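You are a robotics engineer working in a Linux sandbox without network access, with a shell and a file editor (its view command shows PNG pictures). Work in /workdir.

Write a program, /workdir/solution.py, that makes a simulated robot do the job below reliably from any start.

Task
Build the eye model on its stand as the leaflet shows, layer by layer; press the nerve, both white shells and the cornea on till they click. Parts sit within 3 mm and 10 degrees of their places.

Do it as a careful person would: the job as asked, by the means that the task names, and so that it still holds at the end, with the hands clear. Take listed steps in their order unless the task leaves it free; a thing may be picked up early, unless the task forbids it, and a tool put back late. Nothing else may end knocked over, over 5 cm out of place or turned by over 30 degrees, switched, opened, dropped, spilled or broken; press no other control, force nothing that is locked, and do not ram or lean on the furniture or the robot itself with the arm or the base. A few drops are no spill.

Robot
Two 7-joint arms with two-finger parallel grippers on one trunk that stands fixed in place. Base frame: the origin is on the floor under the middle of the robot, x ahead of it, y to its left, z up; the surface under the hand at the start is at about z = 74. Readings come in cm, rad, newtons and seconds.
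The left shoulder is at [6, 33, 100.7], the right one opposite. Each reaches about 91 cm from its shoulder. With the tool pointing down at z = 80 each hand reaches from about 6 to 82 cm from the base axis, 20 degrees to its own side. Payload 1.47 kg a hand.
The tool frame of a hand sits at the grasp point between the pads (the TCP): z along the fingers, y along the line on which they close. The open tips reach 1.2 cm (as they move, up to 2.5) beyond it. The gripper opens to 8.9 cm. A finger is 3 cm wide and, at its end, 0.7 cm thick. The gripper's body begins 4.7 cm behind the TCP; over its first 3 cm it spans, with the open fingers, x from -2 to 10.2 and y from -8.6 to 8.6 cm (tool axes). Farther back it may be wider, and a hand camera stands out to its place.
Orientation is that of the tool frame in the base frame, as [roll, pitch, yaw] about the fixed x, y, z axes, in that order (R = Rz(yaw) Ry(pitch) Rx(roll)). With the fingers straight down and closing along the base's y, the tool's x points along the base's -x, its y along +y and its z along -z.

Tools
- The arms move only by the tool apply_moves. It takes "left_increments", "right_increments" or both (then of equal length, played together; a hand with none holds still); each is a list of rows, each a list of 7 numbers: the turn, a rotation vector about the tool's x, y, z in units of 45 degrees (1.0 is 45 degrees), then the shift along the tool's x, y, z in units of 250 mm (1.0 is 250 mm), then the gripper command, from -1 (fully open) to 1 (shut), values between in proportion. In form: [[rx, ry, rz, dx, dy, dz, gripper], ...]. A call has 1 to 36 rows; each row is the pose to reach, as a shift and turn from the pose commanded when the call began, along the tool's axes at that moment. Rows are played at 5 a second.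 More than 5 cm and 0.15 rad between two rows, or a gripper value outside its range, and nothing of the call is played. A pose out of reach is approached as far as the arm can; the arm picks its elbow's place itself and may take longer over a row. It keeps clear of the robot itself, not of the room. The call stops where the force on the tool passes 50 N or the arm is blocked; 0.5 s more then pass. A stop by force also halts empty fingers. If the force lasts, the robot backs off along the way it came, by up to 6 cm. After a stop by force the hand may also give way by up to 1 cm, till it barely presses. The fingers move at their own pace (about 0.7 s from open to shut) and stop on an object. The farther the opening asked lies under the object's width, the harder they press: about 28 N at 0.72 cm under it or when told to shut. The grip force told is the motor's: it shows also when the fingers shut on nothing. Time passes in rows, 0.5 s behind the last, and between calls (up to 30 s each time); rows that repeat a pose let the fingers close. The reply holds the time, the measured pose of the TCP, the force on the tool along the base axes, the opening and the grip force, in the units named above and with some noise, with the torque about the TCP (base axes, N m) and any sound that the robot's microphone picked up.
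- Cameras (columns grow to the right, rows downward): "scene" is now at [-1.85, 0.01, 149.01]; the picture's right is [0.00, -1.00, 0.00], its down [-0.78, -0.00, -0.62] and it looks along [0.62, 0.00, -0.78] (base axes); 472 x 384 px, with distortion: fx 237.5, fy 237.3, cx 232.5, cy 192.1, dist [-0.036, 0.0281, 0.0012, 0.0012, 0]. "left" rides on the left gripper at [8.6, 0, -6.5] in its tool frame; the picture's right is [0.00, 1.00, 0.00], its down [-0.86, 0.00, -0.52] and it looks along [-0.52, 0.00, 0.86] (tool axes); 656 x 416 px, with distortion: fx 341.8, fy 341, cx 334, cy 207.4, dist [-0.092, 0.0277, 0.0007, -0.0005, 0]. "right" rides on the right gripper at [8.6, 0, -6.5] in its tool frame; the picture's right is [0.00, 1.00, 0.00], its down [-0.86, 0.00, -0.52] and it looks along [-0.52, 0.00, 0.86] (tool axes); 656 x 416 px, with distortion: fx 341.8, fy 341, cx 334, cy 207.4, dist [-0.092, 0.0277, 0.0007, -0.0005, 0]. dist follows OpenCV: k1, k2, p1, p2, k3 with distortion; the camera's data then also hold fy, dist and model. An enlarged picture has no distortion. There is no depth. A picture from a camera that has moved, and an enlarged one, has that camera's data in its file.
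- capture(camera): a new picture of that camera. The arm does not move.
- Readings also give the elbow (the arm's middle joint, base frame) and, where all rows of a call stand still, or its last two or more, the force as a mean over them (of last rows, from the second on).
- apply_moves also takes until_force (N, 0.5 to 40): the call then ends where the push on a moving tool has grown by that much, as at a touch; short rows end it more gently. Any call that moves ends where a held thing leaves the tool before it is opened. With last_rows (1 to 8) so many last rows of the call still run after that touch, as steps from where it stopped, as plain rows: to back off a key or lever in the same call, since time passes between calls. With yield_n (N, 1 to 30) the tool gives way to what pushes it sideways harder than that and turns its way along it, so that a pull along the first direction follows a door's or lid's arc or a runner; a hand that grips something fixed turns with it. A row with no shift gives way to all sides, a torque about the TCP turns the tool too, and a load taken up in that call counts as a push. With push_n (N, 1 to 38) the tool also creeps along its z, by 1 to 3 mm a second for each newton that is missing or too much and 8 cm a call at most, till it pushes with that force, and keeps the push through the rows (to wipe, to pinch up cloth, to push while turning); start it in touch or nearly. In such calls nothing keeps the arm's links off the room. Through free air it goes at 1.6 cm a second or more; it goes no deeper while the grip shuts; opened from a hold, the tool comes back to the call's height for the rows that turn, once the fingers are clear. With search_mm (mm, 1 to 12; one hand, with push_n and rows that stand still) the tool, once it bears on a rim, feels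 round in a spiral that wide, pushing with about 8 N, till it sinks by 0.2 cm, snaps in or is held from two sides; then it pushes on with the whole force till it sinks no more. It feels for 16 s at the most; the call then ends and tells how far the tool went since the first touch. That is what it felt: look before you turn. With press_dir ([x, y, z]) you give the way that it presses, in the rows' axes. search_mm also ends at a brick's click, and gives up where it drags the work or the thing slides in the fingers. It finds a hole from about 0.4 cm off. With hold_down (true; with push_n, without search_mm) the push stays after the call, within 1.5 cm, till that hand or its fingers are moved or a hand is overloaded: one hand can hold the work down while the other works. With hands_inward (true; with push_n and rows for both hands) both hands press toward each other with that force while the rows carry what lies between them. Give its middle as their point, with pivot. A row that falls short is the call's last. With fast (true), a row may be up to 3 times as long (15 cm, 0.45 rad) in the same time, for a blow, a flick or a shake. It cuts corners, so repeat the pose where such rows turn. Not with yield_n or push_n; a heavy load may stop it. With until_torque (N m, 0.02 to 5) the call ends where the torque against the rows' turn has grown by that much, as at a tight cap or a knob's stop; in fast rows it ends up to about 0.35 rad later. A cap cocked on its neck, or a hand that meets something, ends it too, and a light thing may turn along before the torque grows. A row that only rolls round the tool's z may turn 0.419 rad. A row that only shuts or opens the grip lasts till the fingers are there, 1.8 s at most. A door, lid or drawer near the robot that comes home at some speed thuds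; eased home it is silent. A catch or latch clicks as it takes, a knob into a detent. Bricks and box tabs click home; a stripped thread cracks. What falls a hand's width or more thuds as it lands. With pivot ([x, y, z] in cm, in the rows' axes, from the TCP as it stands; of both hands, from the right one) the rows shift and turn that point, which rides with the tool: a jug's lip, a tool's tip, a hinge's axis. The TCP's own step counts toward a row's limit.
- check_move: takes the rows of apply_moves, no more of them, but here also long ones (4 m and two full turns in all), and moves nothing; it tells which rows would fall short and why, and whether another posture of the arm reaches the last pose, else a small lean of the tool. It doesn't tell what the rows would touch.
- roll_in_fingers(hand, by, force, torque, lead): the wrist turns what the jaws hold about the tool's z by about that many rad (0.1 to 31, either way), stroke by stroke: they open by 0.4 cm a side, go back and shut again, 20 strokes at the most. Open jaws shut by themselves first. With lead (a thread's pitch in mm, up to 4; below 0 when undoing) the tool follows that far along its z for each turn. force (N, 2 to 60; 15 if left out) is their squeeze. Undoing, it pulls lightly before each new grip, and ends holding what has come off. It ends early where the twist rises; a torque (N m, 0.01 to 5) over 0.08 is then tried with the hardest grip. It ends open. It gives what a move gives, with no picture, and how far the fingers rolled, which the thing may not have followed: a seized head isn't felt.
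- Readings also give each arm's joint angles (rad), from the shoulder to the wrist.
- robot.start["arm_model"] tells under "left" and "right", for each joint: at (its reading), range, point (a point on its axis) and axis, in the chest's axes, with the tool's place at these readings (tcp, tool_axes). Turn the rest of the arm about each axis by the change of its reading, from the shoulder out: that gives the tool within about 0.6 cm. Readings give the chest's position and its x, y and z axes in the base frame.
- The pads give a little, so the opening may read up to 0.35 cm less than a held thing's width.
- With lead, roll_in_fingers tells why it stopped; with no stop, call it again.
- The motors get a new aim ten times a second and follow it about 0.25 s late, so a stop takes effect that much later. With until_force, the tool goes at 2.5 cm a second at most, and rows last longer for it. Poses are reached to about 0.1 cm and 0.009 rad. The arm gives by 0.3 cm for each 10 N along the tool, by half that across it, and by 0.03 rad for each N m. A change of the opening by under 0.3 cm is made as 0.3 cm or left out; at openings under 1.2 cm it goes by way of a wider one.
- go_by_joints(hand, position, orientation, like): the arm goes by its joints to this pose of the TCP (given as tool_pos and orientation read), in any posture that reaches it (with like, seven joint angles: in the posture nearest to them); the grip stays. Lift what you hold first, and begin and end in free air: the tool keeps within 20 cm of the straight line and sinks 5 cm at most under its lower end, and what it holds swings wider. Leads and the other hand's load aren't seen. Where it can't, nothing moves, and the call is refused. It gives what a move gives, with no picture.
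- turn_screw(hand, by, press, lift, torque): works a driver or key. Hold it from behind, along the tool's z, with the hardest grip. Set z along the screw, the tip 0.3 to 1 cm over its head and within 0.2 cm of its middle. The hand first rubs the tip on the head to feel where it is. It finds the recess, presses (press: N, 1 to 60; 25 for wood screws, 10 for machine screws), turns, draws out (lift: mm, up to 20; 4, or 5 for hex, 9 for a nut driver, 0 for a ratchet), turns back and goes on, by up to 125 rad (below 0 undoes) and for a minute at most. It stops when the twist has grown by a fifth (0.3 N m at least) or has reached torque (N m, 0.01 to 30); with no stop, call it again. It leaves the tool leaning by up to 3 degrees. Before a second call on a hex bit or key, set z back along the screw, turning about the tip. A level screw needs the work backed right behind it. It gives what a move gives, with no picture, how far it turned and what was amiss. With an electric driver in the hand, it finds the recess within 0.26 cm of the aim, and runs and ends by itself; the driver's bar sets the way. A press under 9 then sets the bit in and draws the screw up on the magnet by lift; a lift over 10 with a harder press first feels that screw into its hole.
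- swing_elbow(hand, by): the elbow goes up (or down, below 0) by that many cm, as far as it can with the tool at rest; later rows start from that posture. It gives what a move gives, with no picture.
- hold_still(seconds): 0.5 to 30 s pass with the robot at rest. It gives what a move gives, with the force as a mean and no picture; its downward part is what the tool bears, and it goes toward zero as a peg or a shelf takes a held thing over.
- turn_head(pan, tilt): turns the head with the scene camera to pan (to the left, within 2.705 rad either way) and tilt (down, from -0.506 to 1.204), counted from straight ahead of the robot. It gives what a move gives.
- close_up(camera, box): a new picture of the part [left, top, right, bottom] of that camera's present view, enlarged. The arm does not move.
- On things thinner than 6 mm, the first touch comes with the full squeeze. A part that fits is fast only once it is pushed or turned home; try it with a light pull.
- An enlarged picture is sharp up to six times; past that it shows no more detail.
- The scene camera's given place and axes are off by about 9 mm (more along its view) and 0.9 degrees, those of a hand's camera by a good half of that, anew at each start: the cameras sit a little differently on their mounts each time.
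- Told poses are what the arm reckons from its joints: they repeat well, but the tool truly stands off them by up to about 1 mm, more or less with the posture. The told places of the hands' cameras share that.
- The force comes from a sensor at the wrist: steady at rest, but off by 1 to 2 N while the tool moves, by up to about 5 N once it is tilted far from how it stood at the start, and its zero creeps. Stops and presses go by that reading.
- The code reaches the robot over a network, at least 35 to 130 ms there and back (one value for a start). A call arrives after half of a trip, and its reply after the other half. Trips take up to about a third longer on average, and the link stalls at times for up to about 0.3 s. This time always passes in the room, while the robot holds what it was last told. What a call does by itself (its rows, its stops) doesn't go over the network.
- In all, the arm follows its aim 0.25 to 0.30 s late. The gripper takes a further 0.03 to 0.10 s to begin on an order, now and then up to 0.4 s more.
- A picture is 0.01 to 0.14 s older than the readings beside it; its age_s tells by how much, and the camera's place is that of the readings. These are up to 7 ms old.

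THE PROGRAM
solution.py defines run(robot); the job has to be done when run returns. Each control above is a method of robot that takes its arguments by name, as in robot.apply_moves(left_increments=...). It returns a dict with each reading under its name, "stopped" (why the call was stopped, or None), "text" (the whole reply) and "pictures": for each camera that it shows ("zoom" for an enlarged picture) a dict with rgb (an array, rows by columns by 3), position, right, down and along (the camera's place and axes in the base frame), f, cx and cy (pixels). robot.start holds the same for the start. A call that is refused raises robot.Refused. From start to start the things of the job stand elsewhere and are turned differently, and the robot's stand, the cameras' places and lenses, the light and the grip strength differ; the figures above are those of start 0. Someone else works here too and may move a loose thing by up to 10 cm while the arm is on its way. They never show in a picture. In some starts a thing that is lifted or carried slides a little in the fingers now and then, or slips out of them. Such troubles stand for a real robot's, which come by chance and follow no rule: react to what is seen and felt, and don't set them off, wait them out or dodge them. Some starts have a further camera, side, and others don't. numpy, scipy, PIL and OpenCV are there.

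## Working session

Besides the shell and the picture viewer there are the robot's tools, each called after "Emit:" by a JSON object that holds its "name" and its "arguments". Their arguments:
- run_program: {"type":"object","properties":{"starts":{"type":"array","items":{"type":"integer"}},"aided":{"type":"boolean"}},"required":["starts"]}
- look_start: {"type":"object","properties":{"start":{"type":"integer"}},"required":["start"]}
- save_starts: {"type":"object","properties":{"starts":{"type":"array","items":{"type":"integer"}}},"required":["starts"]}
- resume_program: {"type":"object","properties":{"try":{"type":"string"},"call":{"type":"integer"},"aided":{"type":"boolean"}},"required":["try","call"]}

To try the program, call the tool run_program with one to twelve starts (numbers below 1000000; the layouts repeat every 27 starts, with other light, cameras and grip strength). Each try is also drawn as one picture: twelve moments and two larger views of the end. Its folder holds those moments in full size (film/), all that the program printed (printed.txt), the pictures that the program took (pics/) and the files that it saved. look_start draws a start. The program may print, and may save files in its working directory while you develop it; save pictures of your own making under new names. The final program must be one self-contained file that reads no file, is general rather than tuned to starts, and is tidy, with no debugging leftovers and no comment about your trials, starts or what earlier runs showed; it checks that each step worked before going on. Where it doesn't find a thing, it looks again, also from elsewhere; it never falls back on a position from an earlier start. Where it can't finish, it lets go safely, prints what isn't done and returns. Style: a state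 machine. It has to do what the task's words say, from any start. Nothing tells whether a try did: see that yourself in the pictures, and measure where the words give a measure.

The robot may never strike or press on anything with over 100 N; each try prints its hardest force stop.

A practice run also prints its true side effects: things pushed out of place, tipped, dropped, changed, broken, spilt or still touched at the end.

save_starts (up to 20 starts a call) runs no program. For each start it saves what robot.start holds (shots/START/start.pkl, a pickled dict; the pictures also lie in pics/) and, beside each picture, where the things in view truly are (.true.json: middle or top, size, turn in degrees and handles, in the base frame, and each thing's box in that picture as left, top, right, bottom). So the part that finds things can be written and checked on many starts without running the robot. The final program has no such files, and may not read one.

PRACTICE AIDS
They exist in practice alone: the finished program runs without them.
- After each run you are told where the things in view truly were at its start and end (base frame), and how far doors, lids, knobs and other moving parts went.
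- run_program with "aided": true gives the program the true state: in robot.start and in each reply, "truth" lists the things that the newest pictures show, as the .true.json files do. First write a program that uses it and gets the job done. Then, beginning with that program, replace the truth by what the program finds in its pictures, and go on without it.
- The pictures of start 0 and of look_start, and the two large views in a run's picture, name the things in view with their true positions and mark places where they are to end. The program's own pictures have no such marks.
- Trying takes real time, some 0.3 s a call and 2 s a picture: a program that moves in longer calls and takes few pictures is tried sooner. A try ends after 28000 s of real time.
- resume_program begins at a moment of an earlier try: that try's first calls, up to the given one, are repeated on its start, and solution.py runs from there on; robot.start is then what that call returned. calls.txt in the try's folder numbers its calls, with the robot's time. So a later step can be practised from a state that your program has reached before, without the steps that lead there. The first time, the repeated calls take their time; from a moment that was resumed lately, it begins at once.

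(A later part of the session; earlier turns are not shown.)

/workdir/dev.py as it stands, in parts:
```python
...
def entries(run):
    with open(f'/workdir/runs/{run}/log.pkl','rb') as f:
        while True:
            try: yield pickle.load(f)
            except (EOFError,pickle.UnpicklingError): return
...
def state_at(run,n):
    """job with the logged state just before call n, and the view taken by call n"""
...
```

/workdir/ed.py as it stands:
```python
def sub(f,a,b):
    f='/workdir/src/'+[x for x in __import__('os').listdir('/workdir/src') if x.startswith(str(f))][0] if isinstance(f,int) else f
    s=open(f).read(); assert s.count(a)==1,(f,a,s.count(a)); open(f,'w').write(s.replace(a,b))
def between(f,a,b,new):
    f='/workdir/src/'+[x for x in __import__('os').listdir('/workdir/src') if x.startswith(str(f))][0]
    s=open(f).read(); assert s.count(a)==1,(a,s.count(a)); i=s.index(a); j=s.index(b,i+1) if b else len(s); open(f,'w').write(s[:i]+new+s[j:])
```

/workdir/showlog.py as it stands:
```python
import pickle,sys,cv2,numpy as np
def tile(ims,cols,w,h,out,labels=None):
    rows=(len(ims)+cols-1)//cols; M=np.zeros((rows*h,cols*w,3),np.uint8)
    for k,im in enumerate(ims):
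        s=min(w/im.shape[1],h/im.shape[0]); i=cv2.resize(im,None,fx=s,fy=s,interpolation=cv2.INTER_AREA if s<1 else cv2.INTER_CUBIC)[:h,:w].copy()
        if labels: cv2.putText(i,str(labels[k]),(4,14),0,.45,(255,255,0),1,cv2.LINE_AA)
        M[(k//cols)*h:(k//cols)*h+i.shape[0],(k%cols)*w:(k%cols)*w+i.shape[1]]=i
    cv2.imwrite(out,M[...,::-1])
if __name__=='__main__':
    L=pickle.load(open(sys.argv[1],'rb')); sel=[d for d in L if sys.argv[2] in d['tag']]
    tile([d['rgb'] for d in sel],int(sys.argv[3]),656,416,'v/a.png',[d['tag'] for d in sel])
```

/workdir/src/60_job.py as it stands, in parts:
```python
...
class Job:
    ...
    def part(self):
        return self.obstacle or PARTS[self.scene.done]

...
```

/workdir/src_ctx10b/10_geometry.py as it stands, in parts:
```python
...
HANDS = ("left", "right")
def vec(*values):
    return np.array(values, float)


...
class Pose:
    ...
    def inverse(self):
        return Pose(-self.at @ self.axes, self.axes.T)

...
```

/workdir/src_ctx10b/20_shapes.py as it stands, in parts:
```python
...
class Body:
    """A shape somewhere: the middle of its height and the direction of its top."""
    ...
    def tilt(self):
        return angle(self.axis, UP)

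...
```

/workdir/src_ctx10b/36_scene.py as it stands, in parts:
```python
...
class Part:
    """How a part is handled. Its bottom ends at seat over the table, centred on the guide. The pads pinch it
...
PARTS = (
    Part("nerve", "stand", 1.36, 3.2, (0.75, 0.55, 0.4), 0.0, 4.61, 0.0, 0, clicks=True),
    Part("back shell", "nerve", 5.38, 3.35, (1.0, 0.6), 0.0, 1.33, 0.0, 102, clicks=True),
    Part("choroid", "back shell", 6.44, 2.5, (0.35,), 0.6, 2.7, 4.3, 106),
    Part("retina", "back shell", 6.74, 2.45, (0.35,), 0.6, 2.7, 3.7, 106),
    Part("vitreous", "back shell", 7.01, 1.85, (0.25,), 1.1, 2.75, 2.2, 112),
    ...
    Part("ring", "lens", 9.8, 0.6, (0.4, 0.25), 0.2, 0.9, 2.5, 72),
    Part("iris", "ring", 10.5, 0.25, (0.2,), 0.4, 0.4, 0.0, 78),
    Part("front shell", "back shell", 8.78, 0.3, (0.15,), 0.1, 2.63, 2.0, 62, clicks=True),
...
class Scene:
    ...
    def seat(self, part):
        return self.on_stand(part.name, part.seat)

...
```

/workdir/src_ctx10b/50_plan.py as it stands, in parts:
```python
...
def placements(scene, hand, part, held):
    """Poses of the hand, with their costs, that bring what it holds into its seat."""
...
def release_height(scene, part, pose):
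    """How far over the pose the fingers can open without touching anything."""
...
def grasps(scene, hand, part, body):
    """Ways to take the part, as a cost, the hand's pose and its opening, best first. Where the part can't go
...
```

```bash
cd /workdir && for a in "022_start135 choroid retina" "022_start144 choroid retina" "023_start163 retina vitreous"; do set -- $a; echo "== $1"; awk "/chosen $2/{p=1} /chosen $3/{p=0} p" runs/$1/dev.txt | grep -E 'inspect | grasp | still | shut | held |place |verify |SLIP|put down' | grep -v ' > ' | cut -c1-170; done; cat mkfinal.py; cat dev.py | head -70
```

```text
== 022_start135
197 #169 inspect choroid [0.08 0.17 0.98] 0.80 0.79 at [64.6 14.9 76.5] t11 err [0.00 -0.03 0.08] tilt 10
200 #172 grasp 4.04 [-0.00 -0.00 3.02] [0.00 0.00 -1.00] [-0.08 -0.17 -0.98] 77.64 6.60 [0.22 0.65 0.02 1.52 0.21 1.01 -1.88]
200 #173 still [0.00 0.00 -0.00] 0.86
206 #176 shut [0.07 -0.00 0.01] 4.19 0.00 [0.10 -0.20 0.00]
214 #184 inspect choroid [0.08 0.16 0.98] 0.82 0.81 at [64.6 14.9 76.5] t10 err [-0.00 -0.08 0.07] tilt 10
217 #187 grasp 3.95 [0.00 -0.00 3.02] [-0.00 0.00 -1.00] [-0.08 -0.16 -0.98] 76.10 6.60 [0.21 0.65 0.04 1.52 0.17 1.01 -1.89]
217 #188 still [0.03 0.01 -0.00] 0.86
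222 #191 shut [-0.03 -0.01 -0.18] 5.20 27.30 [-0.10 0.00 0.00]
223 #193 held [-0.03 -0.00 2.86] [0.00 0.00 -1.00] along 0.05 0.76 0.76 5.20
226 #196 place 3.87 0.47 [-0.00 -0.00 -1.00] 48.67 [-0.05 -0.10 3.52] [0.45 0.43 0.26 1.73 -0.13 0.99 -2.20]
226 #197 held [-0.04 0.00 2.87] [0.00 -0.00 -1.00] along 0.01 0.81 0.81 5.20
228 #201 held [-0.03 0.00 2.86] [0.00 0.00 -1.00] along -0.03 0.83 0.83 5.20
238 #214 verify choroid [0.03 -0.04 0.15] 0.35 0.86 0.86 at [50.7 -2.8 81.9] t0 err [-0.00 -0.04 0.14] tilt 0
== 022_start144
307 #218 inspect choroid [-0.01 -0.05 1.00] 0.65 0.65 at [70.5 19.6 76.4] t3 err [0.05 0.16 0.17] tilt 0
311 #221 grasp 3.31 [-0.00 0.00 3.02] [0.00 -0.00 -1.00] [0.01 0.05 -1.00] 33.50 6.60 [0.26 0.80 -0.04 1.27 -0.03 1.07 -2.54]
311 #222 still [-0.03 -0.05 -0.12] 0.74
318 #225 shut [0.11 0.06 0.26] 4.20 0.40 [-0.30 0.50 1.20]
325 #233 inspect choroid [0.00 0.00 1.00] 0.89 0.89 at [70.5 19.4 76.3] t0 err [-0.06 0.03 0.08] tilt 0
329 #236 grasp 2.53 [0.00 -0.00 3.02] [0.00 0.00 -1.00] [-0.00 -0.00 -1.00] 41.79 6.60 [0.21 0.81 -0.01 1.27 0.01 1.07 -2.42]
329 #237 still [-0.01 0.00 -0.04] 0.90
335 #240 shut [0.09 -0.05 -0.06] 5.21 27.50 [-0.10 0.10 0.10]
336 #242 held [0.06 0.01 3.00] [0.01 0.01 -1.00] along 0.03 0.85 0.66 5.21
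340 #245 place 2.79 0.34 [-0.01 0.00 -1.00] 44.57 [0.08 0.01 3.55] [0.41 0.62 0.03 1.41 -0.01 1.11 -2.35]
340 #246 held [0.05 0.00 3.01] [0.01 0.01 -1.00] along 0.01 0.84 0.84 5.21
342 #250 held [0.06 0.00 3.01] [0.01 0.01 -1.00] along -0.03 0.85 0.85 5.21
354 #263 verify choroid [0.03 -0.02 0.15] 0.23 0.90 0.90 at [63.0 6.9 82.0] t0 err [0.01 0.07 0.16] tilt 0
== 023_start163
235 #194 inspect retina [0.00 -0.00 1.00] 0.93 0.93 at [69.2 -17.7 76.2] t0 err [-0.01 -0.03 -0.04] tilt 0
239 #197 grasp 3.31 [0.00 0.00 3.06] [0.00 0.00 -1.00] [-0.00 0.00 -1.00] 43.53 6.00 [0.20 0.76 0.05 1.34 -0.04 1.04 -2.36]
239 #198 still [-0.07 -0.01 -0.11] 0.93
246 #201 shut [0.13 -0.05 0.34] 3.64 0.60 [-0.10 -0.80 4.80]
254 #209 inspect retina [0.00 -0.00 1.00] 0.94 0.94 at [69.4 -17.6 76.2] t0 err [0.07 -0.08 -0.03] tilt 0
258 #212 grasp 3.33 [0.00 0.00 3.06] [-0.00 -0.00 -1.00] [-0.00 0.00 -1.00] 43.58 6.00 [0.19 0.77 0.07 1.33 -0.06 1.04 -2.35]
258 #213 still [0.00 0.04 -0.02] 0.94
264 #216 shut [0.02 -0.05 -0.15] 4.56 27.10 [0.10 0.00 0.00]
265 #218 held [0.03 0.00 2.93] [0.01 0.01 -1.00] along 0.03 0.84 0.84 4.56
268 #221 place 4.43 0.54 [-0.01 0.01 -1.00] 47.21 [-0.08 0.01 3.46] [0.37 0.74 0.17 1.22 -0.12 1.19 -2.26]
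268 #222 held [0.04 -0.00 2.93] [0.01 0.01 -1.00] along -0.01 0.84 0.84 4.56
271 #226 held [0.04 -0.00 2.93] [0.01 0.01 -1.00] along -0.01 0.84 0.84 4.56
282 #239 verify retina [0.09 -0.00 0.01] 0.02 0.93 0.93 at [64.7 -2.7 82.1] t0 err [0.04 -0.01 0.04] tilt 0
"""Builds the clean solution.py from src/."""
import glob, re, ast, sys
text = "".join(open(f).read() for f in sorted(glob.glob("/workdir/src/*.py")))
text = "".join(l for l in text.splitlines(True) if not l.rstrip().endswith("#dev"))
text = text.replace("Refused) as e:", "Refused):")
text = re.sub(r"\n{4,}", "\n\n\n", text).rstrip() + "\n"
ast.parse(text)
assert "log(" not in text.replace("np.log(", "").replace("log(red", "").replace("log(green", "")
open(sys.argv[1] if len(sys.argv) > 1 else "/workdir/solution.py", "w").write(text)
print(len(text.splitlines()), "lines")
import glob,pickle,sys,time
for _f in sorted(glob.glob('/workdir/src/*.py')): exec(compile(open(_f).read(),_f,'exec'))
from showlog import tile
log=lambda *a:None; error=lambda b:""
np.set_printoptions(suppress=True,linewidth=200,precision=2)
NAMES={'model stand':'stand','choroid cup':'choroid','retina cup':'retina','vitreous body':'vitreous','model lens':'lens','ciliary ring':'ring','iris disc':'iris','optic nerve':'nerve','back sclera shell':'back shell','front sclera shell':'front shell','cornea':'cornea'}
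def entries(run):
    with open(f'/workdir/runs/{run}/log.pkl','rb') as f:
        while True:
            try: yield pickle.load(f)
            except (EOFError,pickle.UnpicklingError): return
def load(run):
    cams={h:Camera() for h in HANDS}; views=[]; T={}
    for e in entries(run):
        r=e['reply']
        for t in r.get('truth') or []: T.setdefault(NAMES.get(t['name'],t['name']),t)
        if e['call'] in('capture','close_up'):
            h=e['kw']['camera']; d=r['pictures'][h if e['call']=='capture' else 'zoom']
            v=View(d,cams[h],e['read'][h+'_opening']); v.rgb=d['rgb']; v.tag=e['tag']; v.side=h; v.n=e['n']; v.wide=e['call']=='capture'; v.truth={NAMES.get(t['name'],t['name']):t for t in r.get('truth') or []}; views.append(v)
    return views,cams,T
def draw(v,bodies,k=1,cols=((0,255,0),(255,0,255),(0,255,255),(255,255,0))):
    im=cv2.resize(v.rgb,None,fx=k,fy=k,interpolation=cv2.INTER_CUBIC)
    for i,b in enumerate(bodies):
        P=b.edges(v.eye,.15)[0] if hasattr(b,'edges') else b
        for u in (v.project(P)+.5)*k-.5: cv2.circle(im,(int(u[0]*16),int(u[1]*16)),18,cols[i%len(cols)],-1,cv2.LINE_AA,4)
    return im
RUNS5=[f'005_start{s}' for s in (27,28,29,30,31,32,34,36,37,38,39,40)]
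def load5(run):
    views,cams,T=load(run); M=pickle.load(open('/workdir/mounts5.pkl','rb'))
    for h in HANDS: cams[h].mount=Pose(*M[run,h])
    return views,cams,T
def loadba(run):
    views,cams,T=load(run); M=pickle.load(open('/workdir/ba3.pkl','rb'))
    for h in HANDS: cams[h].mount=Pose(*M[run,h][:2])
    for v in views:
        off=M[run,v.side][2]; k=0 if v.tag[:7]=='survey0' else 1 if v.tag[:7]=='survey1' else 2; v.tool=v.tool.shifted(off[:3]+off[3+3*k:6+3*k])
    return views,cams,T
def facing(v,b,half,size=400,dots=True):
    P,ax=facing_grid(v,b.centre,half,2*half/size); im=np.clip(v.sample(P)-14,0,255).astype(np.uint8).copy()
    if dots:
        E=b.edges(v.eye,.15)[0]; t=unit(v.eye-b.centre); F=(E-b.centre)@ax.T*(norm(v.eye-b.centre)/((v.eye-E)@t))[:,None]/(2*half/size)+len(P)//2
        for u in F: cv2.circle(im,(int(u[1]*16),int(u[0]*16)),20,(0,255,0),-1,cv2.LINE_AA,4)
    return im
def whiten(views,cams):
    for h in HANDS:
        vs=[v for v in views if v.side==h and v.wide and 'survey' in v.tag]; P=map_points(74)
        cams[h].white=table_colour(vs,74.0)
    return [v for v in views if v.wide and 'survey' in v.tag]
class Halt(BaseException): pass
class Replay:
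    class Refused(Exception): pass
    def __init__(s,run,stop):
        s.E=entries(run); s.start=next(s.E)['reply']; s.stop=stop; s.n=0
    def __getattr__(s,name):
        def call(**kw):
            if s.n>=s.stop: raise Halt
            e=next(s.E); s.n=e['n']; assert e['call']==name,(e['n'],e['call'],name); return e['reply']
        return call
def state_at(run,n):
    """job with the logged state just before call n, and the view taken by call n"""
    E=entries(run); st=next(E)['reply']
    class R: start=st
    job=Job(R)
    for e in E:
        if e['n']==n: break
    s=e['state']; S=job.scene; mk=lambda b:b and Body(*b)
    S.foot,S.done,S.table=s['foot'],s['done'],s['table']; S.loose={b[0]:mk(b) for b in s['loose']}; S.boards=[(Pose(a,x),f) for a,x,f in s['boards']]
    job.link.readings=e['read']; job.hand=job.hands[HANDS.index(s['side'])]
    for h in job.hands:
        m,h.camera.white,held,off=s[h.side]; h.camera.mount=Pose(*m); h.held=mk(held); h.offset=Pose(*off)
```

```bash
cd /workdir && ls -la runs/*/log.pkl | awk '{print $5,$9}' | tail -22; python - <<'EOF'
from ed import *
sub(36,'Part("choroid", "back shell", 6.44, 2.5, (0.35,), 0.6,','Part("choroid", "back shell", 6.44, 2.5, (0.47, 0.35), 0.6,')
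sub(36,'Part("retina", "back shell", 6.74, 2.45, (0.35,), 0.6,','Part("retina", "back shell", 6.74, 2.45, (0.47, 0.35), 0.6,')
sub(36,'Part("iris", "ring", 10.5, 0.25, (0.2,), 0.4,','Part("iris", "ring", 10.5, 0.25, (0.35, 0.2), 0.5,')
EOF
diff -r src src_ctx10b; sed -n 70,100p dev.py; grep -n "BOARD\|FIXTURES\|def find_boards" -A0 src/34_survey.py; sed -n '/^BOARD/,/^def /p' src/34_survey.py
```

```text
31844154 runs/030_start1020/log.pkl
3494196 runs/031_start1018/log.pkl
3825595 runs/032_start1018/log.pkl
29689067 runs/033_start1013/log.pkl
34122128 runs/033_start1017/log.pkl
37951198 runs/033_start1020/log.pkl
31720251 runs/033_start1021/log.pkl
47647442 runs/034_start1013/log.pkl
42862230 runs/034_start1020/log.pkl
49712304 runs/034_start1022/log.pkl
37766686 runs/034_start1023/log.pkl
46096155 runs/035_start1013/log.pkl
44415474 runs/035_start1022/log.pkl
43877046 runs/035_start1023/log.pkl
41530210 runs/036_start1013/log.pkl
31375004 runs/036_start1022/log.pkl
35136447 runs/036_start1023/log.pkl
159320967 runs/037_start1018/log.pkl
132958961 runs/037_start1020/log.pkl
172914328 runs/037_start1023/log.pkl
24654142 runs/038_start1018/log.pkl
64681911 runs/039_start1023/log.pkl
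diff -r src/36_scene.py src_ctx10b/36_scene.py
19,20c19,20
<     Part("choroid", "back shell", 6.44, 2.5, (0.47, 0.35), 0.6, 2.7, 4.3, 106),
<     Part("retina", "back shell", 6.74, 2.45, (0.47, 0.35), 0.6, 2.7, 3.7, 106),
---
>     Part("choroid", "back shell", 6.44, 2.5, (0.35,), 0.6, 2.7, 4.3, 106),
>     Part("retina", "back shell", 6.74, 2.45, (0.35,), 0.6, 2.7, 3.7, 106),
24c24
<     Part("iris", "ring", 10.5, 0.25, (0.35, 0.2), 0.5, 0.4, 0.0, 78),
---
>     Part("iris", "ring", 10.5, 0.25, (0.2,), 0.4, 0.4, 0.0, 78),
        m,h.camera.white,held,off=s[h.side]; h.camera.mount=Pose(*m); h.held=mk(held); h.offset=Pose(*off)
    v=None
    if 'camera' in e['kw']:
        h=job.hands[HANDS.index(e['kw']['camera'])]; d=e['reply']['pictures'][h.side if e['call']=='capture' else 'zoom']
        v=h._view(d,h.held if e['call']=='capture' else None); v.rgb=d['rgb']
    return job,v
def save(ims,cols=4,size=340,name='/tmp/a.png'):
    ims=[cv2.resize(i,(size,size),interpolation=cv2.INTER_AREA) for i in ims]; ims+=[ims[0]*0]*(-len(ims)%cols)
    cv2.imwrite(name,cv2.cvtColor(np.vstack([np.hstack(ims[k:k+cols]) for k in range(0,len(ims),cols)]),cv2.COLOR_RGB2BGR))
23:BOARD = vec(9.5, 8.5, 0.8)  # half length, half width, thickness
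--
25:FIXTURES = (
--
121:            middle = pose.at + out * BOARD[k]
122:            middle -= UP * BOARD[2] * ((view.eye - middle) @ out > 0)
123:            points = middle + np.linspace(-0.9, 0.9, 21)[:, None] * along * BOARD[1 - k]
--
135:def find_boards(views, table, foot):
--
141:        out = (np.abs(steps @ turn(UP, yaw)[:2, :2]) - BOARD[:2]).max(2)
--
148:        place = vec(*MAP[tuple(index)], table + BOARD[2])
--
150:        boards.append((fit_board(Pose(place, turn(UP, yaws[k])), views), FIXTURES[int(place[1] < foot[1])]))
BOARD = vec(9.5, 8.5, 0.8)  # half length, half width, thickness
# What stands on the left and on the right board: place, outer radius, inner radius and height.
FIXTURES = (
    ((4.9, 4.2, 0.4, 0, 0.6), (-4.75, 4.2, 1.05, 0, 0.8), (-6.2, -4.5, 0.88, 0.5, 1.1), (-1.0, -4.5, 0.8, 0, 0.8),
     (4.95, -4.5, 1.97, 1.65, 0.25)),
    ((5.5, 4.5, 1.87, 1.55, 0.25), (-0.55, 4.5, 1.74, 1.4, 0.25), (-6.2, 4.5, 0.5, 0, 0.8), (-5.5, -4.5, 1.64, 1.35, 0.25)))


def map_points(z):
```

```bash
cd /workdir && cat > t48.py <<'EOF'
from dev import *
for run in ('037_start1018','037_start1020','037_start1023'):
    seen=set()
    for e in entries(run):
        if 'state' not in e: continue
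        s=e['state']
        if s['done'] in (2,3,7) and s['done'] not in seen and e['call']=='close_up' and not any(s[h][2] for h in HANDS):
            seen.add(s['done']); n=e['n']
            job,v=state_at(run,n); S=job.scene; part=PARTS[S.done]
            if part.name not in S.loose: continue
            bodies=[S.loose[part.name]]
            if part.name=='iris':
                b=bodies[0]
                bodies=[Body('iris',vec(*b.centre[:2],S.table+1.8+.07),(0,-.03,1)),Body('iris',vec(*b.centre[:2],S.table+1.8)),Body('iris',vec(*(b.centre[:2]+(0,.6)),S.table+1.75),(0,.5,.86)),Body('iris',vec(*(S.foot[:2]+(-9,9)),S.table+.2)),Body('iris',S.seat(part).centre+(.5,0,.2),(0.05,0,1)),Body('iris',S.seat(part).centre)]
            for b in bodies:
                S.loose[part.name]=b; t=time.time()
                c,pose,op=next(grasps(S,job.hand,part,b),(999,None,0))
                if pose is None: print(run,part.name,'none'); continue
                held=pose.inverse()@b; pl=next(placements(S,job.hand,part,held),None)
                print(run,part.name,b.centre,'t%.0f'%b.tilt(),'cost %.1f'%c,'held',held.centre,held.axis,'h',pl and round(release_height(S,part,pl[1]),2),'%.1fs'%(time.time()-t))
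EOF
python t48.py
```

```text
037_start1018 choroid [76.06 23.49 76.26] t2 cost 6.5 held [0.1 0.  2.9] [-0.09  0.   -1.  ] h 0.54 2.6s
037_start1018 retina [76.1  -9.13 75.89] t2 cost 12.0 held [0.78 0.   3.02] [-0.26 -0.   -0.97] h 0.64 3.4s
037_start1018 iris [50.98 30.99 75.96] t2 cost 3.4 held [-0.    0.    2.18] [ 0. -0. -1.] h 0.37 1.0s
037_start1018 iris [50.98 30.99 75.89] t0 cost 3.1 held [0.   0.   2.18] [ 0.  0. -1.] h 0.37 1.0s
037_start1018 iris [50.98 31.59 75.84] t30 cost 6.1 held [0.   0.   2.18] [-0.  0. -1.] h 0.37 1.5s
037_start1018 iris [51.01 21.14 74.29] t0 cost 17.9 held [0.   0.   2.33] [ 0.  0. -1.] h 0.24 2.1s
037_start1018 iris [60.51 12.14 84.96] t3 cost 5.1 held [0.   0.   2.33] [ 0.  0. -1.] h 0.24 1.9s
037_start1018 iris [60.01 12.14 84.76] t0 cost 67.0 held [-0.2  -0.    2.33] [ 0.09  0.   -1.  ] h 0.31 2.8s
037_start1020 choroid [46.19 21.63 75.59] t33 cost 6.6 held [0.04 0.   2.96] [ 0.  0. -1.] h 0.36 2.8s
037_start1020 retina [ 65.44 -13.67  76.04] t1 cost 4.3 held [-0.    0.    2.94] [-0. -0. -1.] h 0.49 2.1s
037_start1020 iris [61.3   7.35 75.83] t2 cost 4.3 held [0.   0.   2.18] [-0. -0. -1.] h 0.39 1.2s
037_start1020 iris [61.3   7.35 75.76] t0 cost 4.2 held [0.   0.   2.18] [ 0.  0. -1.] h 0.39 1.2s
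037_start1020 iris [61.3   7.95 75.71] t30 cost 6.7 held [0.   0.   2.18] [-0.  0. -1.] h 0.39 1.7s
037_start1020 iris [40.82 11.39 74.16] t0 cost 17.9 held [0.   0.   2.33] [ 0.  0. -1.] h 0.24 2.2s
037_start1020 iris [50.32  2.39 84.97] t3 cost 5.3 held [0.   0.   2.33] [ 0.  0. -1.] h 0.24 2.2s
037_start1020 iris [49.82  2.39 84.77] t0 cost 67.0 held [-0.2   0.    2.33] [ 0.09  0.   -1.  ] h 0.31 3.1s
037_start1023 choroid [77.43 13.03 75.62] t37 cost 29.9 held [-0.94 -0.    2.27] [ 0.87 -0.   -0.5 ] h None 2.5s
037_start1023 retina [ 67.42 -11.33  76.36] t1 cost 4.2 held [-0.    0.    2.94] [ 0.  0. -1.] h 0.49 2.0s
037_start1023 iris [44.74 -1.23 75.82] t2 cost 3.7 held [ 0.   -0.    2.18] [ 0. -0. -1.] h 0.37 1.1s
037_start1023 iris [44.74 -1.23 75.75] t0 cost 3.3 held [0.   0.   2.18] [ 0.  0. -1.] h 0.37 1.0s
037_start1023 iris [44.74 -0.63 75.7 ] t30 cost 7.5 held [0.   0.   2.18] [ 0.  0. -1.] h 0.37 1.9s
037_start1023 iris [52.5  12.14 74.15] t0 cost 17.9 held [0.   0.   2.33] [ 0.  0. -1.] h 0.24 1.9s
037_start1023 iris [62.    3.14 85.03] t3 cost 5.3 held [ 0.   -0.    2.33] [ 0. -0. -1.] h 0.24 1.6s
037_start1023 iris [61.5   3.14 84.83] t0 cost 66.9 held [0.2  0.   2.33] [-0.09  0.   -1.  ] h 0.31 2.5s
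```

```bash
cd /workdir && python mkfinal.py && python unused.py solution.py; cp solution.py final_v3.py; cp -r src src_ctx11a; diff final_v2.py final_v3.py
```

```text
1934 lines
undefined set()
837,838c837,838
<     Part("choroid", "back shell", 6.44, 2.5, (0.35,), 0.6, 2.7, 4.3, 106),
<     Part("retina", "back shell", 6.74, 2.45, (0.35,), 0.6, 2.7, 3.7, 106),
---
>     Part("choroid", "back shell", 6.44, 2.5, (0.47, 0.35), 0.6, 2.7, 4.3, 106),
>     Part("retina", "back shell", 6.74, 2.45, (0.47, 0.35), 0.6, 2.7, 3.7, 106),
842c842
<     Part("iris", "ring", 10.5, 0.25, (0.2,), 0.4, 0.4, 0.0, 78),
---
>     Part("iris", "ring", 10.5, 0.25, (0.35, 0.2), 0.5, 0.4, 0.0, 78),
```

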